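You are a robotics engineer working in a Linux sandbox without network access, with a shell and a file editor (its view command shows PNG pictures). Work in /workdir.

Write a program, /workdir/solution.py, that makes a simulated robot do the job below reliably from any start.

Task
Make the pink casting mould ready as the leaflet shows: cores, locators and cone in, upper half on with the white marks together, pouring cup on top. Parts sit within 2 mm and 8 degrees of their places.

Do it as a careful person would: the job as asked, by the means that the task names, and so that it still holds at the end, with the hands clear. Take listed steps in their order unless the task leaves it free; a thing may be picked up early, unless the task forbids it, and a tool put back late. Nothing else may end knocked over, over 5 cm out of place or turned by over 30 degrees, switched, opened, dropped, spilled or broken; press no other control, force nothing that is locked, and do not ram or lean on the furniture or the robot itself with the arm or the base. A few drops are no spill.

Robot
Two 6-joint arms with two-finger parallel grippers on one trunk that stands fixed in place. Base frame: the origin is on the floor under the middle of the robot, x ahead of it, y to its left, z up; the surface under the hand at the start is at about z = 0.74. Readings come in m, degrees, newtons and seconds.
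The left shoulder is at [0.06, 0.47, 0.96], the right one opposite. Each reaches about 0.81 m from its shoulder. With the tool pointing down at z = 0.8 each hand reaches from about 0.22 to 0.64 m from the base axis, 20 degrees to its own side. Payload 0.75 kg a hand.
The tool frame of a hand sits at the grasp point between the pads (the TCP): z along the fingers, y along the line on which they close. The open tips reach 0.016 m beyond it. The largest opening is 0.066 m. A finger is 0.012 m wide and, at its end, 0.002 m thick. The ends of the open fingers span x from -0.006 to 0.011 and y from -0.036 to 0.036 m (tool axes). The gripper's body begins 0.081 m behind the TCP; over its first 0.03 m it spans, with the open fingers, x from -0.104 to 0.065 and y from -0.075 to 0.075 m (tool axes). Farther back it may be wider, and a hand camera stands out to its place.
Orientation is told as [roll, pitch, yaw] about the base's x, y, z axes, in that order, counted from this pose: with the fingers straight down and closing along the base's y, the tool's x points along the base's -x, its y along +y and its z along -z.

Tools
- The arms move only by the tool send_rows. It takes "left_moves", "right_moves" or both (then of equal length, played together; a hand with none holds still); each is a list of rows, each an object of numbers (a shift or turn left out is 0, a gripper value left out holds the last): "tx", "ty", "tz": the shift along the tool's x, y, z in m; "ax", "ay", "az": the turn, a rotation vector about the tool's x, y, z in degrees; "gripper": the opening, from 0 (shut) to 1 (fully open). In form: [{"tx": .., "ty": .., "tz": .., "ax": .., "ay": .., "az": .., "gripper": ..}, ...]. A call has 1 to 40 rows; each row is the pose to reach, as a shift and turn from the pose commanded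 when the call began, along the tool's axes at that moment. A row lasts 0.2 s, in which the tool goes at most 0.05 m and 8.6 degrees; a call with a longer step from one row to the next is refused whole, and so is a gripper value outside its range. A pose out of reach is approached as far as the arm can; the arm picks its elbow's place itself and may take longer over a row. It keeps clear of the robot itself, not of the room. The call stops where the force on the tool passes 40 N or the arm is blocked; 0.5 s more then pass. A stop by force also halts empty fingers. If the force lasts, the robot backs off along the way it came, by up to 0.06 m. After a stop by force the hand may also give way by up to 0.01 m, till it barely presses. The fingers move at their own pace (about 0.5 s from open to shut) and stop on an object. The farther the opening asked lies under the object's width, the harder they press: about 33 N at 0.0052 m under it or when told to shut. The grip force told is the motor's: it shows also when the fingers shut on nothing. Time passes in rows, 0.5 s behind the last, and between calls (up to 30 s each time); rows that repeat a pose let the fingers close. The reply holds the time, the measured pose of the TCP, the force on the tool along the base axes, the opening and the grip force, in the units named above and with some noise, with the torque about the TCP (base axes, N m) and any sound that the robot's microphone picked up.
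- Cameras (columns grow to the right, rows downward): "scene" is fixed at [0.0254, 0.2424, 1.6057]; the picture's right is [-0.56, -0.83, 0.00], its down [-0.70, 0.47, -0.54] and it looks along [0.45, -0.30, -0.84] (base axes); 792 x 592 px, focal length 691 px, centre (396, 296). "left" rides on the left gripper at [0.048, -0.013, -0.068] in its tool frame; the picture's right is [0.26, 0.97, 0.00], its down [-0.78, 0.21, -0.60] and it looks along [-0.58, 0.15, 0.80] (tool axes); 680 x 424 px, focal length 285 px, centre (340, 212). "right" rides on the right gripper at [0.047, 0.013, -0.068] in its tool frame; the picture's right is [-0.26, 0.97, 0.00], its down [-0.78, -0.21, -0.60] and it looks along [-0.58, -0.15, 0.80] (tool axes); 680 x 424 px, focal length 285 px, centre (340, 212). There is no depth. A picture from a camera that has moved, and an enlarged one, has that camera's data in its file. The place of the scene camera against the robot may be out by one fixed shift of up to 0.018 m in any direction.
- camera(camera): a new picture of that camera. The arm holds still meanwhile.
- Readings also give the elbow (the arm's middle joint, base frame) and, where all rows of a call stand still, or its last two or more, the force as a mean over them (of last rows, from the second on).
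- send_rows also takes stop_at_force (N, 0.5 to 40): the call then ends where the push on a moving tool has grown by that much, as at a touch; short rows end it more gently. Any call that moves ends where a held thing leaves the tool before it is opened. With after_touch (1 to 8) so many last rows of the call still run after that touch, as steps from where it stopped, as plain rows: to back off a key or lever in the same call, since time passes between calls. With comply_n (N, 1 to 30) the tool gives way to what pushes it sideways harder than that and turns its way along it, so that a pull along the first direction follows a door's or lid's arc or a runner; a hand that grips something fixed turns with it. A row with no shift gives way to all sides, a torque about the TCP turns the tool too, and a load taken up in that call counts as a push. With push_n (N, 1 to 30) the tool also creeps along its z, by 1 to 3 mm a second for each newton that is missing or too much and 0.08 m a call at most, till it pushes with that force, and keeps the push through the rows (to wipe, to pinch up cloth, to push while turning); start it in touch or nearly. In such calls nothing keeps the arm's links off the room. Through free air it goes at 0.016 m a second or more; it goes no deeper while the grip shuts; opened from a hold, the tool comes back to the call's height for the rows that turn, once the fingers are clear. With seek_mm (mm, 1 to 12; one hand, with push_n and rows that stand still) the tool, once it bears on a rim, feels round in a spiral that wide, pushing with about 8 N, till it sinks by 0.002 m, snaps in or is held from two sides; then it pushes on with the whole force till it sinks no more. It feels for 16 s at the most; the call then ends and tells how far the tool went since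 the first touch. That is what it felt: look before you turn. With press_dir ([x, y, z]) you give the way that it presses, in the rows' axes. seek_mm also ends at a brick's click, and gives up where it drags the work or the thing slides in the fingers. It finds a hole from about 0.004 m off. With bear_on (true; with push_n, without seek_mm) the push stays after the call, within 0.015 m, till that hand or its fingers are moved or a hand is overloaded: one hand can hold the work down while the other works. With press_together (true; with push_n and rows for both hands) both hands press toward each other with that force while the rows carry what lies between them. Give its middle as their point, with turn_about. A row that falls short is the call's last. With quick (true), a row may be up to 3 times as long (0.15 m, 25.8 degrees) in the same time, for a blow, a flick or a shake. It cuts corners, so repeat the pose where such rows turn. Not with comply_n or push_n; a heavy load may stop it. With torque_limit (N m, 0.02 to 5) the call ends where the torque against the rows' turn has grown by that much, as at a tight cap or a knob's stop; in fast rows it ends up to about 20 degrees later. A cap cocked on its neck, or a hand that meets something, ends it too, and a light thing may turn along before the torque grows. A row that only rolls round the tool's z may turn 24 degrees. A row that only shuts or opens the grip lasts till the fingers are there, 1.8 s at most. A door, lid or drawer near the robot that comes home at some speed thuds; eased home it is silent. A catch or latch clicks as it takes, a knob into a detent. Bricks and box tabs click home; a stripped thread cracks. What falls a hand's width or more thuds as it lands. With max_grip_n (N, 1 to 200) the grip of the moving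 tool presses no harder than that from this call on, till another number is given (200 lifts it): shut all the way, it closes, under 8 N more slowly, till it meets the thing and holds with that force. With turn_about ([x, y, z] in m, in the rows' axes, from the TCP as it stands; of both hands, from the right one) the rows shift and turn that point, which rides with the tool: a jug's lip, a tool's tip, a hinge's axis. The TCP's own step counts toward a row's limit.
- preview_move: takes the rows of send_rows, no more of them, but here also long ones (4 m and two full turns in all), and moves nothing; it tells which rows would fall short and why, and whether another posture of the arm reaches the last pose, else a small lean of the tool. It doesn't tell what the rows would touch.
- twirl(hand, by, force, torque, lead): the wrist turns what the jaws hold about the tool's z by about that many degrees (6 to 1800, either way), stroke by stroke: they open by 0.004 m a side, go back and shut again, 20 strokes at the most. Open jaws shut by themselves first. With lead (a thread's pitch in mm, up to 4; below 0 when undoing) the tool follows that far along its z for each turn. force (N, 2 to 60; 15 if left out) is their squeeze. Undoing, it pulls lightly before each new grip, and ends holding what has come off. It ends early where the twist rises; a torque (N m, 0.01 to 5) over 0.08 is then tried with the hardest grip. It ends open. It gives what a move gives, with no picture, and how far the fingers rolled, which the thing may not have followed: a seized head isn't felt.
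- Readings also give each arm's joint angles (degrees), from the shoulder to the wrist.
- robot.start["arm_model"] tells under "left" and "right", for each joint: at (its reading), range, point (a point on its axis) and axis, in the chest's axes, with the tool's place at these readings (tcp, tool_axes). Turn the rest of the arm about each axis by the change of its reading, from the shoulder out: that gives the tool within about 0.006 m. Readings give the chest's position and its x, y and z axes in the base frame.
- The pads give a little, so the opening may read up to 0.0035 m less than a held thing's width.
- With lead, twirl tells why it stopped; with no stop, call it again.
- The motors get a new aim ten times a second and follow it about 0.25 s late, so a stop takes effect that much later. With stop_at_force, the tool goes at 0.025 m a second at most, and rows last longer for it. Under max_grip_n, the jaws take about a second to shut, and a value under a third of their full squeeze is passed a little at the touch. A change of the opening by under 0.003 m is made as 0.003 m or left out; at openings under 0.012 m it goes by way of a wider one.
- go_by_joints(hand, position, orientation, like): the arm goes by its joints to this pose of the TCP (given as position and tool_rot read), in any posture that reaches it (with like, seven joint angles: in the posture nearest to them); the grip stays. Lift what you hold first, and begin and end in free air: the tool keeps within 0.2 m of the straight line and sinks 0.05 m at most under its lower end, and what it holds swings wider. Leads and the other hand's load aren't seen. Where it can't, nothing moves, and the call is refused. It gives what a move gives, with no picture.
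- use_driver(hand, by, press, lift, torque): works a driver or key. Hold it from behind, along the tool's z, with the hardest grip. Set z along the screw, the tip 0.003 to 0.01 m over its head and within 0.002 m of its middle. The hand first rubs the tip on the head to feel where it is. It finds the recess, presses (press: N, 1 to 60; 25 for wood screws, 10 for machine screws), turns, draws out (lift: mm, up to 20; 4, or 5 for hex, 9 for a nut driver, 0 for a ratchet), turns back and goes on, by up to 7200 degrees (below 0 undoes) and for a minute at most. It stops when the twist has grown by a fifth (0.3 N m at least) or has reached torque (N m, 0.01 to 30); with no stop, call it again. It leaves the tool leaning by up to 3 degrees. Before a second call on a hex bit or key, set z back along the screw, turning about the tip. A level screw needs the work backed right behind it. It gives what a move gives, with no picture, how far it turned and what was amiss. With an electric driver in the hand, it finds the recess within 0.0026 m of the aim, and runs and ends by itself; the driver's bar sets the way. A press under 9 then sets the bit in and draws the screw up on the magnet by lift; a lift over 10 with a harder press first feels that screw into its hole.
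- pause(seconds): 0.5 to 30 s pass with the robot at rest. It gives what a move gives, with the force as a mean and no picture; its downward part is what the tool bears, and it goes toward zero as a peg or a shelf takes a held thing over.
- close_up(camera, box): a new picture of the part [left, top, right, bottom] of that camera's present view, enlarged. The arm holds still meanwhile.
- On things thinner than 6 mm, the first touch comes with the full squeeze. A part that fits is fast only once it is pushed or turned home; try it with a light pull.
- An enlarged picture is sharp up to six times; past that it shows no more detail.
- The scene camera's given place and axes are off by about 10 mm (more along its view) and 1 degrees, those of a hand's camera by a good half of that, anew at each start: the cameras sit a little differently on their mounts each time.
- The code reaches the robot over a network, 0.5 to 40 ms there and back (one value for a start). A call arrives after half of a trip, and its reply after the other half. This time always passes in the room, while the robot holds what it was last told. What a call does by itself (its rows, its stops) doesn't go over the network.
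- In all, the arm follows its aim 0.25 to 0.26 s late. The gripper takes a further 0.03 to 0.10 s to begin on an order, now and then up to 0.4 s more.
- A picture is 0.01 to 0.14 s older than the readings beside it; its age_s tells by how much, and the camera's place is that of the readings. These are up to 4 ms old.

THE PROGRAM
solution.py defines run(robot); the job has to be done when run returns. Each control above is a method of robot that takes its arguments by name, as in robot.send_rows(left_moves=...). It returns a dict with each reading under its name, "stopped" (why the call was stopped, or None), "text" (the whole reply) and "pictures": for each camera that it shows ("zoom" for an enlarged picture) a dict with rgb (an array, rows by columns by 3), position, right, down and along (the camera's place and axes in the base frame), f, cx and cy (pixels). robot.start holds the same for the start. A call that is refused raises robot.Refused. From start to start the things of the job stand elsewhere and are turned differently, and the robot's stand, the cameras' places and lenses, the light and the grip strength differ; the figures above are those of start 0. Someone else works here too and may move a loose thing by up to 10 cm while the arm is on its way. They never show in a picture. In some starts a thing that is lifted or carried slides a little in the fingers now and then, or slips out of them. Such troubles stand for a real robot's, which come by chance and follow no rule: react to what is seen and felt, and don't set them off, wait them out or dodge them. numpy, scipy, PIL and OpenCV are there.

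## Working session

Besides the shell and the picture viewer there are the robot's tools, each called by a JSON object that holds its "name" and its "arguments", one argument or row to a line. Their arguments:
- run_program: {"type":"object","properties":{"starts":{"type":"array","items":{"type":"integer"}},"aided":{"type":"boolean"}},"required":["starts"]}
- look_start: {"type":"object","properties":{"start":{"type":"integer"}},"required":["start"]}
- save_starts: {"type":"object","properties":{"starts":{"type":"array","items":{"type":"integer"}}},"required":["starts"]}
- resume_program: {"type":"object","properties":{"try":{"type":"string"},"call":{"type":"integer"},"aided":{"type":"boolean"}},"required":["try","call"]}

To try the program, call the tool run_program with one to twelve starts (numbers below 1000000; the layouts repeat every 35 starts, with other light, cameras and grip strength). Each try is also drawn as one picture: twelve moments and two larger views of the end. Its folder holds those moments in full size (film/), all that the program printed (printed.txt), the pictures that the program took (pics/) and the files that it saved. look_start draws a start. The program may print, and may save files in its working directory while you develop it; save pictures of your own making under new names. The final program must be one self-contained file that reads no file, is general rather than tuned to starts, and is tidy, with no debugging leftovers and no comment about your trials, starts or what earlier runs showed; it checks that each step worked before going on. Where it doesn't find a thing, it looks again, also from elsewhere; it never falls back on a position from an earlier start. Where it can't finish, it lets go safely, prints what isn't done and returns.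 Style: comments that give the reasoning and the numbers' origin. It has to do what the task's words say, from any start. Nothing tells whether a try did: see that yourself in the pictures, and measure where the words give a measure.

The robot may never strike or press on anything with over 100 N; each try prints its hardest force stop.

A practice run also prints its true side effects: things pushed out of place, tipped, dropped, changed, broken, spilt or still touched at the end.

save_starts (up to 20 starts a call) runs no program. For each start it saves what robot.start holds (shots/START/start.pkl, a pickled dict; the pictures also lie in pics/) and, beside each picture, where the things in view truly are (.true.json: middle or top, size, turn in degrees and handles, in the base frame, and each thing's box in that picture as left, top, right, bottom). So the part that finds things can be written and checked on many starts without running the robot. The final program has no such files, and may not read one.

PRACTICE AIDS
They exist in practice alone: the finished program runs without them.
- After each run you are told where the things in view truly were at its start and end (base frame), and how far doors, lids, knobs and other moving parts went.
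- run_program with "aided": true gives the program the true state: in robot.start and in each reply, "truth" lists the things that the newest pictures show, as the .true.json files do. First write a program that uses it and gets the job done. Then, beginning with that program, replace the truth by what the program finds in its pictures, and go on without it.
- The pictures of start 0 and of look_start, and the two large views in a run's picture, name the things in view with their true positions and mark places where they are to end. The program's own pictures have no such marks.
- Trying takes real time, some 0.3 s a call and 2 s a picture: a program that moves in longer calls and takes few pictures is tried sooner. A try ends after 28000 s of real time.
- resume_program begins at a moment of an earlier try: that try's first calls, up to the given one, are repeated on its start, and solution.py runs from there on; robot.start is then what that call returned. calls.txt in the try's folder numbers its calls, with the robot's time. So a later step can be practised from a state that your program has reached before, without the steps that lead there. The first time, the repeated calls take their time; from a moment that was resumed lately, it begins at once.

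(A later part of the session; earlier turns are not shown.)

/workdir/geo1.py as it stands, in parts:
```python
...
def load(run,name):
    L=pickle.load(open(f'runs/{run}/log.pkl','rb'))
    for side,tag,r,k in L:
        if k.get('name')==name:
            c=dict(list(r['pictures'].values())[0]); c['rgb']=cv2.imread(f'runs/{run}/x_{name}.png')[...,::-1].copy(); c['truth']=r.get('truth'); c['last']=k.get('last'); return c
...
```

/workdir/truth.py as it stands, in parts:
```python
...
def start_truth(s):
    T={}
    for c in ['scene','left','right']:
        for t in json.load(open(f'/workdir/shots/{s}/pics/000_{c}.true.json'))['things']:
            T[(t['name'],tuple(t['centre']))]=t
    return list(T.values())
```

```bash
cd /workdir && ls && ls exp runs && cat exp/base.py exp/kin.py exp/cmd.py exp/jm.py
```

```text
cal1.py
cal2.py
cal3.py
exp
fing.py
geo1.py
lead1.py
lib.py
montage.py
pics
runs
shots
solution.py
start0
trk.py
truth.py
v
exp:
base.py
cmd.py
e1.py
e2.py
e3.py
e4.py
e5.py
jm.py
kin.py

runs:
003_start8
004_start8
005_start8
006_start6
006_start7
006_start9
007_start15
007_start29
007_start4
008_start15
008_start29
import numpy as np, cv2, pickle, os, time
from scipy.spatial.transform import Rotation as Rot
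DOWN=np.diag([-1.,1.,-1.])
SH={'left':np.array([.06,.47,.96]),'right':np.array([.06,-.47,.96])}
def rv(v): return Rot.from_rotvec(np.asarray(v,float)).as_matrix()
def Rz(d): return rv([0,0,np.radians(d)])
def Ry(d): return rv([0,np.radians(d),0])
def Rx(d): return rv([np.radians(d),0,0])
def ori(yaw,tilt=0): return Rz(yaw)@Ry(-tilt)@DOWN
LOG=[]
class A:
    def __init__(s,robot,side):
        s.r=robot; s.side=side; s.up(robot.start,'start')
    def up(s,r,tag,**k):
        if s.side+'_position' in r:
            s.p=np.array(r[s.side+'_position']); s.R=Rot.from_euler('xyz',r[s.side+'_tool_rot'],degrees=True).as_matrix()@DOWN
            s.last=r
        rr={a:b for a,b in r.items() if a!='pictures'}
        rr['pictures']={c:{a:b for a,b in p.items() if a!='rgb'} for c,p in r.get('pictures',{}).items()}
        LOG.append((s.side,tag,rr,k)); return r
    def rel(s,dp,dR=np.eye(3),step=.04,grip=None,hold=0,**kw):
        t=s.R.T@np.asarray(dp,float); w=np.degrees(Rot.from_matrix(s.R.T@dR@s.R).as_rotvec())
        n=int(max(1,np.ceil(np.linalg.norm(t)/step),np.ceil(np.linalg.norm(w)/8)))
        rows=[]
        for i in list(range(1,n+1))+[n]*hold:
            f=i/n; row=dict(zip(['tx','ty','tz','ax','ay','az'],map(float,np.r_[t*f,w*f])))
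            if grip is not None: row['gripper']=grip
            rows.append(row)
        return s.up(s.r.send_rows(**{s.side+'_moves':rows},**kw),'move',dp=dp,dR=dR)
    def go(s,p,R=None,n=1,**kw):
        R=s.R if R is None else R
        for i in range(n): r=s.rel(np.asarray(p)-s.p,R@s.R.T,**kw)
        return r
    def pic(s,name=None,box=None,cam=None):
        cam=cam or s.side
        r=s.r.camera(camera=cam) if box is None else s.r.close_up(camera=cam,box=list(map(float,box)))
        p=r['pictures']['zoom' if box is not None else cam]
        s.up(r,'pic',name=name,last=LOG and {a:b for a,b in s.last.items() if a not in('pictures','truth')})
        if name: cv2.imwrite(f'x_{name}.png',p['rgb'][...,::-1])
        return p
def dump(): pickle.dump(LOG,open('log.pkl','wb'))
def az(side,p): return np.degrees(np.arctan2(p[1]-SH[side][1],p[0]-SH[side][0]))
L1=np.hypot(.3,.06); A1=np.arctan2(.06,.3); L2=.3; L3=.2
def fk(side,q):
    """q: 6 joints in rad: azimuth, shoulder, elbow, forearm roll, wrist pitch, wrist roll (own convention)"""
    R=rv([0,0,q[0]])@rv([0,q[1],0]); p=SH[side]+R@[.06,0,.3]
    R=R@rv([0,q[2],0]); p=p+R@[L2,0,0]
    R=R@rv([q[3],0,0])@rv([0,q[4],0])@rv([q[5],0,0]); p=p+R@[L3,0,0]
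    return p,R@TOOL
TOOL=np.array([[0,0,1],[0,1,0],[-1,0,0.]])
def ik(side,p,R):
    G=R@TOOL.T; w=p-L3*G[:,0]-SH[side]; q0=np.arctan2(w[1],w[0]); r=np.hypot(w[0],w[1]); d=np.linalg.norm(w)
    c=(L1**2+d*d-L2**2)/(2*L1*d)
    if abs(c)>1: return None
    el=np.arctan2(w[2],r)+np.arccos(c)
    q1=np.pi/2-A1-el
    e=np.array([r-L1*np.cos(el),w[2]-L1*np.sin(el)])
    q2=-np.arctan2(e[1],e[0])-q1
    W=(rv([0,0,q0])@rv([0,q1+q2,0])).T@G
    q4=np.arccos(np.clip(W[0,0],-1,1)); q3=np.arctan2(W[1,0],-W[2,0]); q5=np.arctan2(W[0,1],W[0,2])
    return np.array([q0,q1,q2,q3,q4,q5])
class C(A):
    """arm with tracked command"""
    def joints_to(s,p,R):
        r=s.r.go_by_joints(hand=s.side,position=list(map(float,p)),orientation=list(map(float,Rot.from_matrix(R@DOWN).as_euler('xyz',degrees=True))))
        s.cp,s.cR=np.array(p,float),R
        return s.up(r,'gbj',cp=s.cp,cR=s.cR)
    def cmd(s,p,R,step=.04,grip=None,hold=0,**kw):
        t=s.cR.T@(p-s.cp); w=np.degrees(Rot.from_matrix(s.cR.T@R).as_rotvec())
        n=int(max(1,np.ceil(np.linalg.norm(t)/step),np.ceil(np.linalg.norm(w)/8)))
        rows=[]
        for i in list(range(1,n+1))+[n]*hold:
            f=i/n; row=dict(zip(['tx','ty','tz','ax','ay','az'],map(float,np.r_[t*f,w*f])))
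            if grip is not None: row['gripper']=grip
            rows.append(row)
        s.cp,s.cR=np.array(p,float),R
        return s.up(s.r.send_rows(**{s.side+'_moves':rows},**kw),'move',cp=s.cp,cR=s.cR)
    def q(s): return ik(s.side,s.p,s.R)
def proj(c,P):
    d=np.asarray(P)-c['position']; z=d@c['along']
    return np.stack([c['cx']+c['f']*(d@c['right'])/z,c['cy']+c['f']*(d@c['down'])/z],-1)
def jmove(a,p,R,grip=None):
    q0=ik(a.side,a.cp,a.cR); q1=ik(a.side,p,R)
    n=int(max(np.abs(q1-q0).max()/np.radians(5),np.linalg.norm(p-a.cp)/.025))+2
    rows=[]
    for f in np.linspace(0,1,n+1)[1:]:
        pp,RR=fk(a.side,q0+f*(q1-q0)); pp=a.cp+f*(p-a.cp)
        rows.append((pp,RR))
    while rows:
        part,rows=rows[:40],rows[40:]
        mv=[dict(zip(['tx','ty','tz','ax','ay','az'],map(float,np.r_[a.cR.T@(pp-a.cp),np.degrees(Rot.from_matrix(a.cR.T@RR).as_rotvec())]))) for pp,RR in part]
        if grip is not None: mv[0]['gripper']=grip
        a.cp,a.cR=part[-1]
        r=a.up(a.r.send_rows(**{a.side+'_moves':mv}),'move',cp=a.cp,cR=a.cR)
        if r['stopped']: print(r['stopped']); a.cp,a.cR=a.p,a.R; return
```

```bash
cd /workdir && cat trk.py fing.py truth.py montage.py
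```

```text
from lib import *
from scipy.ndimage import map_coordinates
class Cam:
    def __init__(s,pic):
        s.rgb=pic['rgb']; s.f=pic['f']; s.c=np.array([pic['cx'],pic['cy']]); s.p=np.array(pic['position'],float)
        U,_,V=np.linalg.svd(np.array([pic['right'],pic['down'],pic['along']]).T); s.R=U@V
    def px(s,P):
        Q=(P-s.p)@s.R; return Q[...,:2]/np.maximum(Q[...,2:],1e-3)*s.f+s.c
def unit(a): a=np.radians(a); return np.stack([np.cos(a),np.sin(a),0*a],-1)
def mould_edges():
    P=[];N=[];kind=[]
    def circ(c,r,n,k,skip=(),w=0):
        for a in np.linspace(0,360,n,endpoint=False)+180/n:
            if all(abs((a-b+180)%360-180)>w for b in skip): P.append(c+r*unit(a));N.append(unit(a)*(-1 if k==0 else 1));kind.append(k)
    def groove(c,a,rs,hw,k):
        for r in rs:
            for s in(-90,90): P.append(c+r*unit(a)+hw*unit(a+s));N.append(unit(a+s));kind.append(k)
    o=np.zeros(3)
    circ(o,.09,120,0); circ(o,.02,48,1,range(0,360,45),8)
    for a in range(0,360,90):
        circ(.056*unit(a),.0111,24,1,[a+180],15); groove(o,a,np.linspace(.023,.042,5),.00185,1); groove(o,a+45,np.linspace(.023,.039,4),.00185,1)
        for b in np.linspace(-140,140,19): groove(.052*unit(a+45),a+45+b,[.013,.018+.004*np.cos(np.radians(b))],.001,2)
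    for a in (20,160,250): circ(.077*unit(a),.0073,18,1)
    return np.array(P),np.array(N),np.array(kind)
EP,EN,EK=mould_edges()
def pinkness(rgb):
    L=np.log(rgb.astype(np.float32)+6); a=L[...,0]-L[...,1]; b=L[...,1]-L[...,2]
    return np.minimum(a-.3,a-b-.08)
def template():
    s=8; n=201; T=np.zeros((n*s,n*s),np.uint8); px=lambda p:tuple(int(v) for v in (p[:2]*1000+n/2)*s)
    o=np.zeros(3); cv2.circle(T,px(o),90*s,255,-1); D=cv2.resize(T,(n,n),interpolation=cv2.INTER_AREA)/255.
    cv2.circle(T,px(o),20*s,0,-1)
    for a in range(0,360,90):
        cv2.circle(T,px(.056*unit(a)),11*s,0,-1); c=.052*unit(a+45); cv2.circle(T,px(c),int(9.6*s),0,-1)
        for e in (c,.056*unit(a)): cv2.line(T,px(o),px(e),0,int(3.7*s))
        for b in np.linspace(-140,140,19): cv2.line(T,px(c),px(c+(.019+.004*np.cos(np.radians(b)))*unit(a+45+b)),0,2*s)
    for a in (20,160,250): cv2.circle(T,px(.077*unit(a)),int(7.3*s),0,-1)
    T=cv2.resize(T,(n,n),interpolation=cv2.INTER_AREA)/255.
    return D.astype(np.float32),(D-T).astype(np.float32)
TD,TR=template()
def coarse(cam,p,R,span=40,turns=(-8,-4,0,4,8)):
    a=np.arange(-100-span,101+span)*.001; X,Y=np.meshgrid(a,a); u=(cam.px(p+np.stack([X,Y,0*X],-1)@R.T)-.5).astype(np.float32)
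    im=cv2.remap(cv2.GaussianBlur(cam.rgb,(0,0),.7),u[...,0],u[...,1],cv2.INTER_LINEAR)
    pink=(pinkness(im)>0)&(im[...,0]>25); r=im[...,0].astype(np.float32)*pink; top=cv2.dilate(cv2.blur(r,(3,3)),np.ones((31,31),np.uint8))
    dark=np.clip((top-r)/(top+1)/.4,0,1)*pink; wood=(~pink)&(im[...,0]>90)
    A=cv2.GaussianBlur((dark-.25*pink).astype(np.float32),(0,0),1.5); B=(pink*1.-wood).astype(np.float32)
    base=cv2.matchTemplate(B,TD-.5,cv2.TM_CCORR)*.5; best=(-1e9,)
    for t in turns:
        T=cv2.warpAffine(TR-.25*TD,cv2.getRotationMatrix2D((100,100),-t,1),(201,201))
        _,v,_,l=cv2.minMaxLoc(cv2.matchTemplate(A,T,cv2.TM_CCORR)*3+base)
        if v>best[0]: best=(v,p+R@np.r_[(np.array(l)-span)*.001,0],R@Rz(t))
    return best[1:]
def refine(cam,p,R,widths=(.005,.004,.003,.0015,.0008,.0006)):
    f=cv2.GaussianBlur(cam.rgb,(0,0),.6).astype(np.float32); im=f[...,0]-.5*f[...,1]; pk=pinkness(f)
    H,W=im.shape
    for w in widths:
        m=(EK<2)|(w<.001); P=p+EP[m]@R.T; N=EN[m]@R.T; k=EK[m]
        u=cam.px(P); t=cam.px(P+1e-4*np.cross(R[:,2],N))-u; n=np.c_[t[:,1],-t[:,0]]; n/=np.linalg.norm(n,axis=1)[:,None]+1e-12
        sc=((cam.px(P+1e-4*N)-u)*n).sum(1)*1e4; n*=np.sign(sc)[:,None]; sc=abs(sc)
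        half=np.maximum(sc*w,1.5); s=np.linspace(-1,1,25)[None]*half[:,None]
        def at(I,s): q=u[:,None]+s[...,None]*n[:,None]-.5; return map_coordinates(I,[q[...,1],q[...,0]],order=1,mode='nearest')
        hi=at(im,s+.75); lo=at(im,s-.75); g=(hi-lo)/(hi+lo+10)
        g2=hi-lo; g2=g2*(at(pk,s+1.5)>0)*((at(pk,s-1.5)>0)|(k==0)[:,None])
        j=np.clip((g2*(1-.3*np.linspace(-1,1,25)**2)).argmax(1),1,23); i=np.arange(len(j)); a,b,c=[(hi-lo)[i,j+d] for d in(-1,0,1)]
        d=s[i,j]+np.clip(.5*(a-c)/np.minimum(a-2*b+c,-1e-6),-1,1)*half/12
        vis=(u>2).all(1)&(u[:,0]<W-2)&(u[:,1]<H-2)
        ok=vis&(g[i,j]>.04)&(g2[i,j]>0)&(b>=a)&(b>=c)&((k<2)|(sc*.002>1.8))
        if ok.sum()<20: return None
        tg=(u+d[:,None]*n)[ok]; n=n[ok]; E=EP[m][ok]
        for it in range(4):
            P=p+E@R.T; Q=(P-cam.p)@cam.R; r=((cam.px(P)-tg)*n).sum(1)
            G=(np.c_[n,-(n*Q[:,:2]).sum(1)/Q[:,2]]*(cam.f/Q[:,2:]))@cam.R.T
            J=np.c_[G,np.cross(P-p,G)]; wt=1/(1+(r/(half[ok]*.2))**2)
            Hs=J.T@(J*wt[:,None]); dx=-np.linalg.solve(Hs+np.diag([1e3]*3+[30]*3),J.T@(wt*r)); p=p+dx[:3]; R=rv(dx[3:])@R
    good=abs(r)<.6
    return p,R,good.sum(),good.sum()/vis.sum(),np.median(abs(r)),np.linalg.inv(Hs)
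def load_all(run):
    L=pickle.load(open(f'runs/{run}/log.pkl','rb')); out=[]
    for side,tag,r,k in L:
        if k.get('name'):
            c=dict(list(r['pictures'].values())[0]); c['file']=f"runs/{run}/x_{k['name']}.png"; c['truth']=r.get('truth'); c['last']=k.get('last'); c['name']=k['name']; c['side']=side; out.append(c)
    return out
from trk import *
from scipy.optimize import least_squares
from montage import montage
np.set_printoptions(precision=2,suppress=True,linewidth=220)
V=[]
for run in ('008_start15','008_start29'):
    for c in load_all(run):
        c['rgb']=cv2.imread(c['file'])[...,::-1].copy(); cam=Cam(c); s=c['side']; l=c['last']
        p=np.array(l[s+'_position']); R=Rot.from_euler('xyz',l[s+'_tool_rot'],degrees=True).as_matrix()@DOWN
        cam.p=R.T@(cam.p-p); cam.R=R.T@cam.R; cam.gap=float(c['name'].lstrip('rightlef'))*.066; cam.k=len(V)//4; V.append(cam)
for c in V[::4]: print(c.p*1000,c.R.T.round(4).tolist())
base=[(V[4*k].p.copy(),V[4*k].R.copy()) for k in range(4)]
def verts(g,sg,gap):
    w,t,x1,x0,T1,T0,dy,off=g[:8]
    return np.array([[w,0,0],[-w,0,0],[w,t,0],[-w,t,0],[x1,dy,-25],[x0,dy,-25],[x1,T1,-25],[x0,T0,-25]])*[.001,.001*sg,.001]+[sg*g[8]*.001,sg*(gap/2+off*.001),.016]
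def setcam(c,x): c.p=base[c.k][0]+x[:3]*.001; c.R=rv(np.radians(x[3:6]))@base[c.k][1]
g=np.array([5,1.5,7,-7,12,12,0,0,0.]); X=np.zeros((4,6))
tips={0:[(108,200),(383,132)],1:[(93,115),(398,188)],2:[(88,191),(397,113)],3:[(47,108),(379,190)]}
for k in range(4):
    c=V[4*k]
    def r(x): setcam(c,np.r_[x,0,0,0]); return (c.px(np.array([verts(g,s,.066)[0] for s in(-1,1)]))-np.array(tips[k])/.7).ravel()
    X[k,:3]=least_squares(r,np.zeros(3)).x
for w in (20,14,10,6,4,3,2):
    M=[]
    for c in V:
        setcam(c,X[c.k]); im=cv2.GaussianBlur(np.log(c.rgb[...,0]+10.),(0,0),1)
        for sg in(-1,1):
            u=c.px(verts(g,sg,c.gap)); h=cv2.convexHull(u.astype(np.float32),returnPoints=False).ravel()
            for a,b in zip(h,np.roll(h,-1)):
                if a>3 and b>3: continue
                d=u[b]-u[a]; L=np.linalg.norm(d); n=np.array([d[1],-d[0]])/L; n*=np.sign(n@(u[a]-u.mean(0)))
                for f in np.arange(2,L-1.9,3)/L:
                    z=(a>3)*(1-f)+(b>3)*f
                    if z>.6: continue
                    q=u[a]+f*d; s=np.arange(-w,w+.1,.25); pp=q+s[:,None]*n-.5
                    if pp.min()<0 or pp[:,0].max()>679 or pp[:,1].max()>423: continue
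                    gr=np.gradient(map_coordinates(im,[pp[:,1],pp[:,0]],order=1)); j=gr.argmax()
                    if gr[j]>.03: M.append((V.index(c),sg,a,b,*(q+s[j]*n)))
    M=np.array(M); I=M[:,:4].astype(int)
    def res(z):
        U=[]
        for c in V: setcam(c,z[9+6*c.k:15+6*c.k]); U.append([c.px(verts(z,s,c.gap)) for s in(-1,1)])
        U=np.array(U); A=U[I[:,0],(I[:,1]+1)//2,I[:,2]]; B=U[I[:,0],(I[:,1]+1)//2,I[:,3]]; d=B-A; e=M[:,4:]-A
        return np.r_[(d[:,0]*e[:,1]-d[:,1]*e[:,0])/np.linalg.norm(d,axis=1),z[9:].reshape(4,6)[:,3:].ravel()*.7,(z[:9]-[5,1.5,7,-7,12,12,0,0,0])*[.1,.1,.1,.1,.1,.1,2,.3,.1]]
    r=least_squares(res,np.r_[g,X.ravel()],loss='cauchy',f_scale=max(w/5,.7),max_nfev=15); g=r.x[:9]; X=r.x[9:].reshape(4,6); print(w,g,np.median(abs(r.fun)))
print(X)
ims=[]
for c in V[0::4]+V[2::4]:
    setcam(c,X[c.k]); im=(255*(c.rgb[...,::-1]/255.)**.6).astype(np.uint8).copy()
    for sg in(-1,1):
        u=c.px(verts(g,sg,c.gap))-.5
        for a,b in((0,1),(0,2),(1,3),(2,3),(0,4),(1,5),(2,6),(3,7)): cv2.line(im,tuple((u[a]*16).astype(int)),tuple((u[b]*16).astype(int)),(0,255,0),1,cv2.LINE_AA,4)
    ims.append(im[120:400])
montage(ims,'v/m.png',2,1)
import json
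def start_truth(s):
    T={}
    for c in ['scene','left','right']:
        for t in json.load(open(f'/workdir/shots/{s}/pics/000_{c}.true.json'))['things']:
            T[(t['name'],tuple(t['centre']))]=t
    return list(T.values())
import sys, cv2, numpy as np
def montage(files, out, cols=3, scale=1.0, labels=None):
    ims=[cv2.imread(f) if isinstance(f,str) else f for f in files]
    ims=[cv2.resize(i,None,fx=scale,fy=scale,interpolation=cv2.INTER_AREA if scale<1 else cv2.INTER_CUBIC) for i in ims]
    h=max(i.shape[0] for i in ims); w=max(i.shape[1] for i in ims)
    rows=(len(ims)+cols-1)//cols
    M=np.zeros((rows*h,cols*w,3),np.uint8)
    for k,i in enumerate(ims):
        r,c=divmod(k,cols); M[r*h:r*h+i.shape[0],c*w:c*w+i.shape[1]]=i
        lab=labels[k] if labels else (files[k].split('/')[-1] if isinstance(files[k],str) else str(k))
        cv2.putText(M,str(lab),(c*w+3,r*h+14),0,0.5,(0,255,255),1)
    cv2.imwrite(out,M)
if __name__=='__main__':
    montage(sys.argv[4:],sys.argv[1],int(sys.argv[2]),float(sys.argv[3]))
```

View /workdir/start0/pics/000_scene.png

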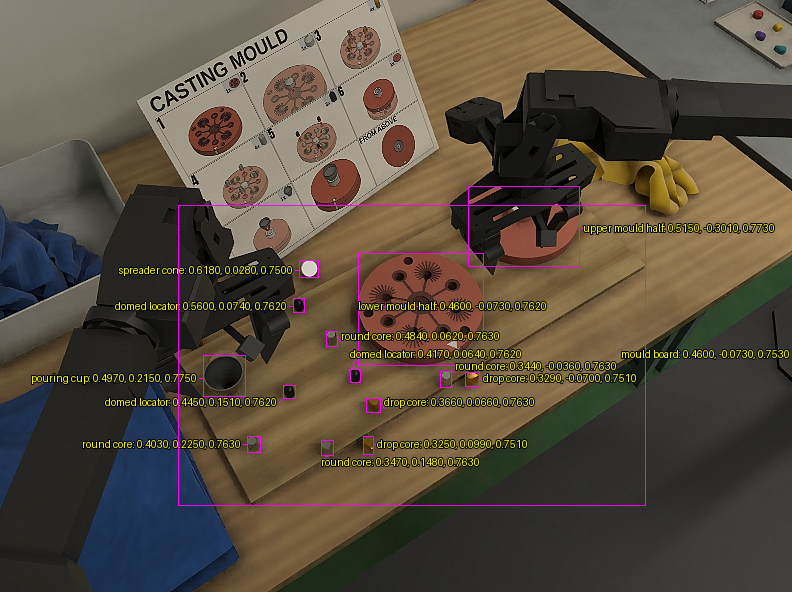

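```bash
cd /workdir && cat cal2.py lead1.py && python3 -c "
from truth import *
for s in (0,16):
    for t in start_truth(s): print({k:v for k,v in t.items() if k!='box'})
    print()
import json
j=json.load(open('shots/0/pics/000_scene.true.json')); print({k:v for k,v in j.items() if k!='things'})
"
```

```text
from trk import *
from scipy.optimize import least_squares
np.set_printoptions(precision=2,suppress=True,linewidth=220)
D=[d for d in pickle.load(open('v/cal.pkl','rb')) if d['frac']>.2]
def frames(side,q):
    R=rv([0,0,q[0]]); ax=[np.array([0,0,1.]),R[:,1]]; o=[SH[side],SH[side]]
    R=R@rv([0,q[1],0]); p=SH[side]+R@[.06,0,.3]; ax.append(R[:,1]); o.append(p)
    R=R@rv([0,q[2],0]); p=p+R@[L2,0,0]; ax.append(R[:,0]); o.append(p)
    R=R@rv([q[3],0,0]); ax.append(R[:,1]); o.append(p)
    R=R@rv([0,q[4],0]); ax.append(R[:,0]); o.append(p)
    return np.array(ax),np.array(o),p+L3*R[:,0]
def torques(side,q):
    ax,o,t=frames(side,q); cs=[(o[1]+o[2])/2,(o[2]+o[3])/2,o[3]+(t-o[3])*.4]; ms=[.8,.75,.75]
    tq=np.zeros(6)
    for j,first in ((1,0),(2,1),(3,2),(4,2)):
        tq[j]=sum(m*9.8*ax[j]@np.cross(c-o[j],[0,0,-1]) for c,m in list(zip(cs,ms))[first:])
    return tq
for run in ('007_start4','007_start15'):
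  for side in ('right','left'):
    S=[d for d in D if d['run']==run and d['side']==side]
    prev=None
    for d in S:
        l=d['last']; p=np.array(l[side+'_position']); R=Rot.from_euler('xyz',l[side+'_tool_rot'],degrees=True).as_matrix()@DOWN
        d['q']=ik(side,p,R); d['tp']=p; d['tR']=R; d['dir']=np.zeros(6) if prev is None else np.sign(d['q']-prev); prev=d['q']
        d['ax'],d['o'],_=frames(side,d['q']); d['tq']=torques(side,d['q'])
    print(run,side,'mount sd',np.std([d['tR'].T@(d['cp']-d['tp']) for d in S],0)*1000)
    def cols(d,parts):
        Jq=np.c_[np.cross(d['ax'],d['cp']-d['o'])*1000,d['ax']*57.3].T/57.3
        C=[]
        if 'off' in parts: C.append(Jq[:,:5])
        if 'eye' in parts: C.append(np.block([[d['tR'],np.zeros((3,3))],[np.zeros((3,3)),d['tR']]]))
        if 'base' in parts: C.append(np.eye(6)[:,:3])
        if 'tilt' in parts: C.append(np.c_[np.cross(np.eye(3)[:2],d['cp']-SH[side])*1000/57.3,np.eye(3)[:2]].T)
        if 'sag' in parts: C.append((Jq*d['tq'])[:,1:5])
        if 'sgn' in parts: C.append((Jq*np.tanh(d['tq']/.05))[:,3:5])
        if 'dir' in parts: C.append(Jq*d['dir'])
        if 'gain' in parts: C.append(Jq*d['q'])
        if 'myaw' in parts: C.append(np.r_[np.cross([0,0,1],d['cp']-d['M'])*1000/57.3,0,0,1][:,None])
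        return np.hstack(C)
    W=np.array([1,1,1,4,4,4.])
    y=np.concatenate([np.r_[(d['pt']-d['cp'])*1000,np.degrees(Rot.from_matrix(d['Rt']@d['cR'].T).as_rotvec())]*W for d in S])
    for parts in (['off','eye'],['off','eye','base','myaw'],['off','eye','sag'],['off','eye','sgn'],['off','eye','dir'],['off','eye','gain'],['off','eye','sag','sgn','dir','base','myaw'],['off','eye','sag','sgn','dir','base','myaw','gain','tilt']):
        A=np.vstack([cols(d,parts)*W[:,None] for d in S]); x=np.linalg.solve(A.T@A+.02*np.eye(A.shape[1]),A.T@y); r=(y-A@x).reshape(-1,6)/W
        print('  ',parts[2:],r.std(0)); 
        if len(parts) in(2,7): print('       ',x)
from trk import *
exec(open('cal2.py').read().split('for run in')[0].split("D=[")[1].split('\n',1)[1])
np.set_printoptions(precision=2,suppress=True,linewidth=220)
for run in ('007_start4','007_start15'):
  L=pickle.load(open(f'runs/{run}/log.pkl','rb'))
  for side in ('right','left'):
    rows=[];prev=None
    for s,tag,r,k in L:
        if s!=side or tag!='move': continue
        p=np.array(r[side+'_position']); R=Rot.from_euler('xyz',r[side+'_tool_rot'],degrees=True).as_matrix()@DOWN
        q=ik(side,p,R); qc=ik(side,k['cp'],k['cR'])
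        if prev is not None: rows.append((np.degrees(qc-q),np.degrees(q-prev),torques(side,q)))
        prev=q
    E,Dq,T=map(np.array,zip(*rows)); print(run,side)
    for j in range(6):
        m=abs(Dq[:,j])>3; s=np.sign(Dq[m,j]); t=T[m,j]
        A=np.c_[1+0*s,s,t,s*abs(t)] if j in(1,2) else np.c_[1+0*s,s,t] if j in (3,4) else np.c_[1+0*s,s]
        x=np.linalg.lstsq(A,E[m,j],rcond=None)[0]; print('  ',j,m.sum(),x,'sd %.2f'%(E[m,j]-A@x).std(),'tq',t.min().round(2),t.max().round(2))
{'name': 'lower mould half', 'centre': [0.46, -0.073, 0.762], 'size': [0.179, 0.179, 0.02], 'yaw': -90.0, 'tilt': 0, 'foot_top_z': [0.752, 0.772]}
{'name': 'drop core', 'centre': [0.366, 0.066, 0.763], 'size': [0.013, 0.018, 0.022], 'yaw': -53.0, 'tilt': 0, 'foot_top_z': [0.752, 0.774]}
{'name': 'drop core', 'centre': [0.329, -0.07, 0.751], 'size': [0.013, 0.018, 0.022], 'yaw': 151.0, 'tilt': 0, 'foot_top_z': [0.74, 0.762]}
{'name': 'drop core', 'centre': [0.59, 0.225, 0.751], 'size': [0.013, 0.018, 0.022], 'yaw': -28.0, 'tilt': 0, 'foot_top_z': [0.74, 0.762]}
{'name': 'drop core', 'centre': [0.325, 0.099, 0.751], 'size': [0.013, 0.018, 0.022], 'yaw': 86.0, 'tilt': 0, 'foot_top_z': [0.74, 0.762]}
{'name': 'round core', 'centre': [0.344, -0.036, 0.763], 'size': [0.014, 0.014, 0.022], 'yaw': -156.0, 'tilt': 0, 'foot_top_z': [0.752, 0.774]}
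{'name': 'round core', 'centre': [0.347, 0.148, 0.763], 'size': [0.014, 0.014, 0.022], 'yaw': 153.0, 'tilt': 0, 'foot_top_z': [0.752, 0.774]}
{'name': 'round core', 'centre': [0.403, 0.225, 0.763], 'size': [0.014, 0.014, 0.022], 'yaw': 16.0, 'tilt': 0, 'foot_top_z': [0.752, 0.774]}
{'name': 'round core', 'centre': [0.484, 0.062, 0.763], 'size': [0.014, 0.014, 0.022], 'yaw': -90.0, 'tilt': 0, 'foot_top_z': [0.752, 0.774]}
{'name': 'domed locator', 'centre': [0.445, 0.151, 0.762], 'size': [0.014, 0.014, 0.02], 'yaw': -55.0, 'tilt': 0, 'foot_top_z': [0.752, 0.772]}
{'name': 'domed locator', 'centre': [0.417, 0.064, 0.762], 'size': [0.014, 0.014, 0.02], 'yaw': 44.0, 'tilt': 0, 'foot_top_z': [0.752, 0.772]}
{'name': 'domed locator', 'centre': [0.56, 0.074, 0.762], 'size': [0.014, 0.014, 0.02], 'yaw': -57.0, 'tilt': 0, 'foot_top_z': [0.752, 0.772]}
{'name': 'spreader cone', 'centre': [0.618, 0.028, 0.75], 'size': [0.026, 0.026, 0.024], 'yaw': 142.0, 'tilt': 137, 'foot_top_z': [0.729, 0.771]}
{'name': 'upper mould half', 'centre': [0.515, -0.301, 0.773], 'size': [0.179, 0.179, 0.042], 'yaw': 16.0, 'tilt': 0, 'foot_top_z': [0.752, 0.794]}
{'name': 'pouring cup', 'centre': [0.497, 0.215, 0.775], 'size': [0.052, 0.052, 0.046], 'yaw': -152.0, 'tilt': 0, 'foot_top_z': [0.752, 0.798]}
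{'name': 'mould board', 'centre': [0.46, -0.073, 0.753], 'size': [0.67, 0.24, 0.026], 'yaw': -90.0, 'tilt': 0, 'foot_top_z': [0.74, 0.766]}

{'name': 'lower mould half', 'centre': [0.51, -0.073, 0.762], 'size': [0.179, 0.179, 0.02], 'yaw': -90.0, 'tilt': 0, 'foot_top_z': [0.752, 0.772]}
{'name': 'drop core', 'centre': [0.444, 0.045, 0.763], 'size': [0.013, 0.018, 0.022], 'yaw': 30.0, 'tilt': 0, 'foot_top_z': [0.752, 0.774]}
{'name': 'drop core', 'centre': [0.403, 0.089, 0.763], 'size': [0.013, 0.018, 0.022], 'yaw': -172.0, 'tilt': 0, 'foot_top_z': [0.752, 0.774]}
{'name': 'drop core', 'centre': [0.458, 0.131, 0.763], 'size': [0.013, 0.018, 0.022], 'yaw': -3.0, 'tilt': 0, 'foot_top_z': [0.752, 0.774]}
{'name': 'drop core', 'centre': [0.393, -0.028, 0.763], 'size': [0.013, 0.018, 0.022], 'yaw': 133.0, 'tilt': 0, 'foot_top_z': [0.752, 0.774]}
{'name': 'round core', 'centre': [0.457, -0.199, 0.763], 'size': [0.014, 0.014, 0.022], 'yaw': -116.0, 'tilt': 0, 'foot_top_z': [0.752, 0.774]}
{'name': 'round core', 'centre': [0.408, 0.147, 0.763], 'size': [0.014, 0.014, 0.022], 'yaw': -130.0, 'tilt': 0, 'foot_top_z': [0.752, 0.774]}
{'name': 'round core', 'centre': [0.505, 0.116, 0.763], 'size': [0.014, 0.014, 0.022], 'yaw': -70.0, 'tilt': 0, 'foot_top_z': [0.752, 0.774]}
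{'name': 'round core', 'centre': [0.518, 0.066, 0.763], 'size': [0.014, 0.014, 0.022], 'yaw': 153.0, 'tilt': 0, 'foot_top_z': [0.752, 0.774]}
{'name': 'domed locator', 'centre': [0.364, 0.202, 0.747], 'size': [0.014, 0.014, 0.02], 'yaw': -90.0, 'tilt': 90, 'foot_top_z': [0.739, 0.755]}
{'name': 'domed locator', 'centre': [0.482, 0.062, 0.762], 'size': [0.014, 0.014, 0.02], 'yaw': -90.0, 'tilt': 0, 'foot_top_z': [0.752, 0.772]}
{'name': 'domed locator', 'centre': [0.537, 0.112, 0.762], 'size': [0.014, 0.014, 0.02], 'yaw': -50.0, 'tilt': 0, 'foot_top_z': [0.752, 0.772]}
{'name': 'spreader cone', 'centre': [0.618, 0.103, 0.764], 'size': [0.026, 0.026, 0.024], 'yaw': -79.0, 'tilt': 0, 'foot_top_z': [0.752, 0.776]}
{'name': 'upper mould half', 'centre': [0.511, -0.326, 0.773], 'size': [0.179, 0.179, 0.042], 'yaw': 90.0, 'tilt': 0, 'foot_top_z': [0.752, 0.794]}
{'name': 'pouring cup', 'centre': [0.654, 0.152, 0.76], 'size': [0.052, 0.052, 0.046], 'yaw': 174.0, 'tilt': 67, 'foot_top_z': [0.721, 0.798]}
{'name': 'mould board', 'centre': [0.51, -0.073, 0.753], 'size': [0.67, 0.24, 0.026], 'yaw': -90.0, 'tilt': 0, 'foot_top_z': [0.74, 0.766]}

{'time_s': 0.0}
```

```bash
cd /workdir && ls runs/006_start6 runs/007_start4 | head -80; ls v; cat runs/008_start15/calls.txt | head -20
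```

```text
runs/006_start6:
calls.txt
film
film.png
log.pkl
pics
printed.txt
solution.py
x_domed10.png
x_domed11.png
x_domed9.png
x_drop1.png
x_drop2.png
x_drop3.png
x_drop4.png
x_h0.png
x_h1.png
x_h2.png
x_h3.png
x_hz0.png
x_hz1.png
x_hz2.png
x_hz3.png
x_lower0.png
x_pouring14.png
x_round5.png
x_round6.png
x_round7.png
x_round8.png
x_scene.png
x_spreader12.png
x_upper13.png

runs/007_start4:
calls.txt
film
film.png
log.pkl
pics
printed.txt
solution.py
x_left0.png
x_left1.png
x_left10.png
x_left11.png
x_left12.png
x_left13.png
x_left14.png
x_left15.png
x_left16.png
x_left17.png
x_left18.png
x_left19.png
x_left2.png
x_left20.png
x_left21.png
x_left22.png
x_left23.png
x_left24.png
x_left25.png
x_left26.png
x_left27.png
x_left28.png
x_left29.png
x_left3.png
x_left4.png
x_left5.png
x_left6.png
x_left7.png
x_left8.png
x_left9.png
x_right0.png
x_right1.png
x_right10.png
x_right11.png
x_right12.png
x_right13.png
x_right14.png
x_right15.png
x_right16.png
cal.pkl
m.png
m1.png
m2.png
rect_006_start6.png
rect_006_start9.png
x_006_start6.npy
x_006_start9.npy
1 2.2 s send_rows
2 5.1 s send_rows
3 6.4 s send_rows
4 6.4 s close_up
5 8.0 s send_rows
6 8.0 s close_up
7 9.6 s send_rows
8 9.6 s close_up
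9 11.1 s send_rows
10 11.2 s close_up
11 12.5 s send_rows
12 12.5 s close_up
13 14.1 s send_rows
14 14.1 s close_up
15 15.7 s send_rows
16 15.7 s close_up
17 17.2 s send_rows
18 17.2 s close_up
19 19.8 s send_rows
20 22.5 s send_rows
```

```bash
cd /workdir && python3 montage.py v/m.png 2 1 runs/007_start4/x_right0.png runs/007_start4/x_right5.png runs/007_start4/x_left3.png runs/007_start15/x_left10.png && python3 montage.py v/m1.png 4 0.45 runs/006_start6/x_{domed9,domed10,drop1,drop2,round5,round6,pouring14,spreader12,upper13}.png runs/006_start7/x_pouring*.png runs/006_start9/x_pouring*.png runs/006_start9/x_upper*.png
```

```text
(no output)
```

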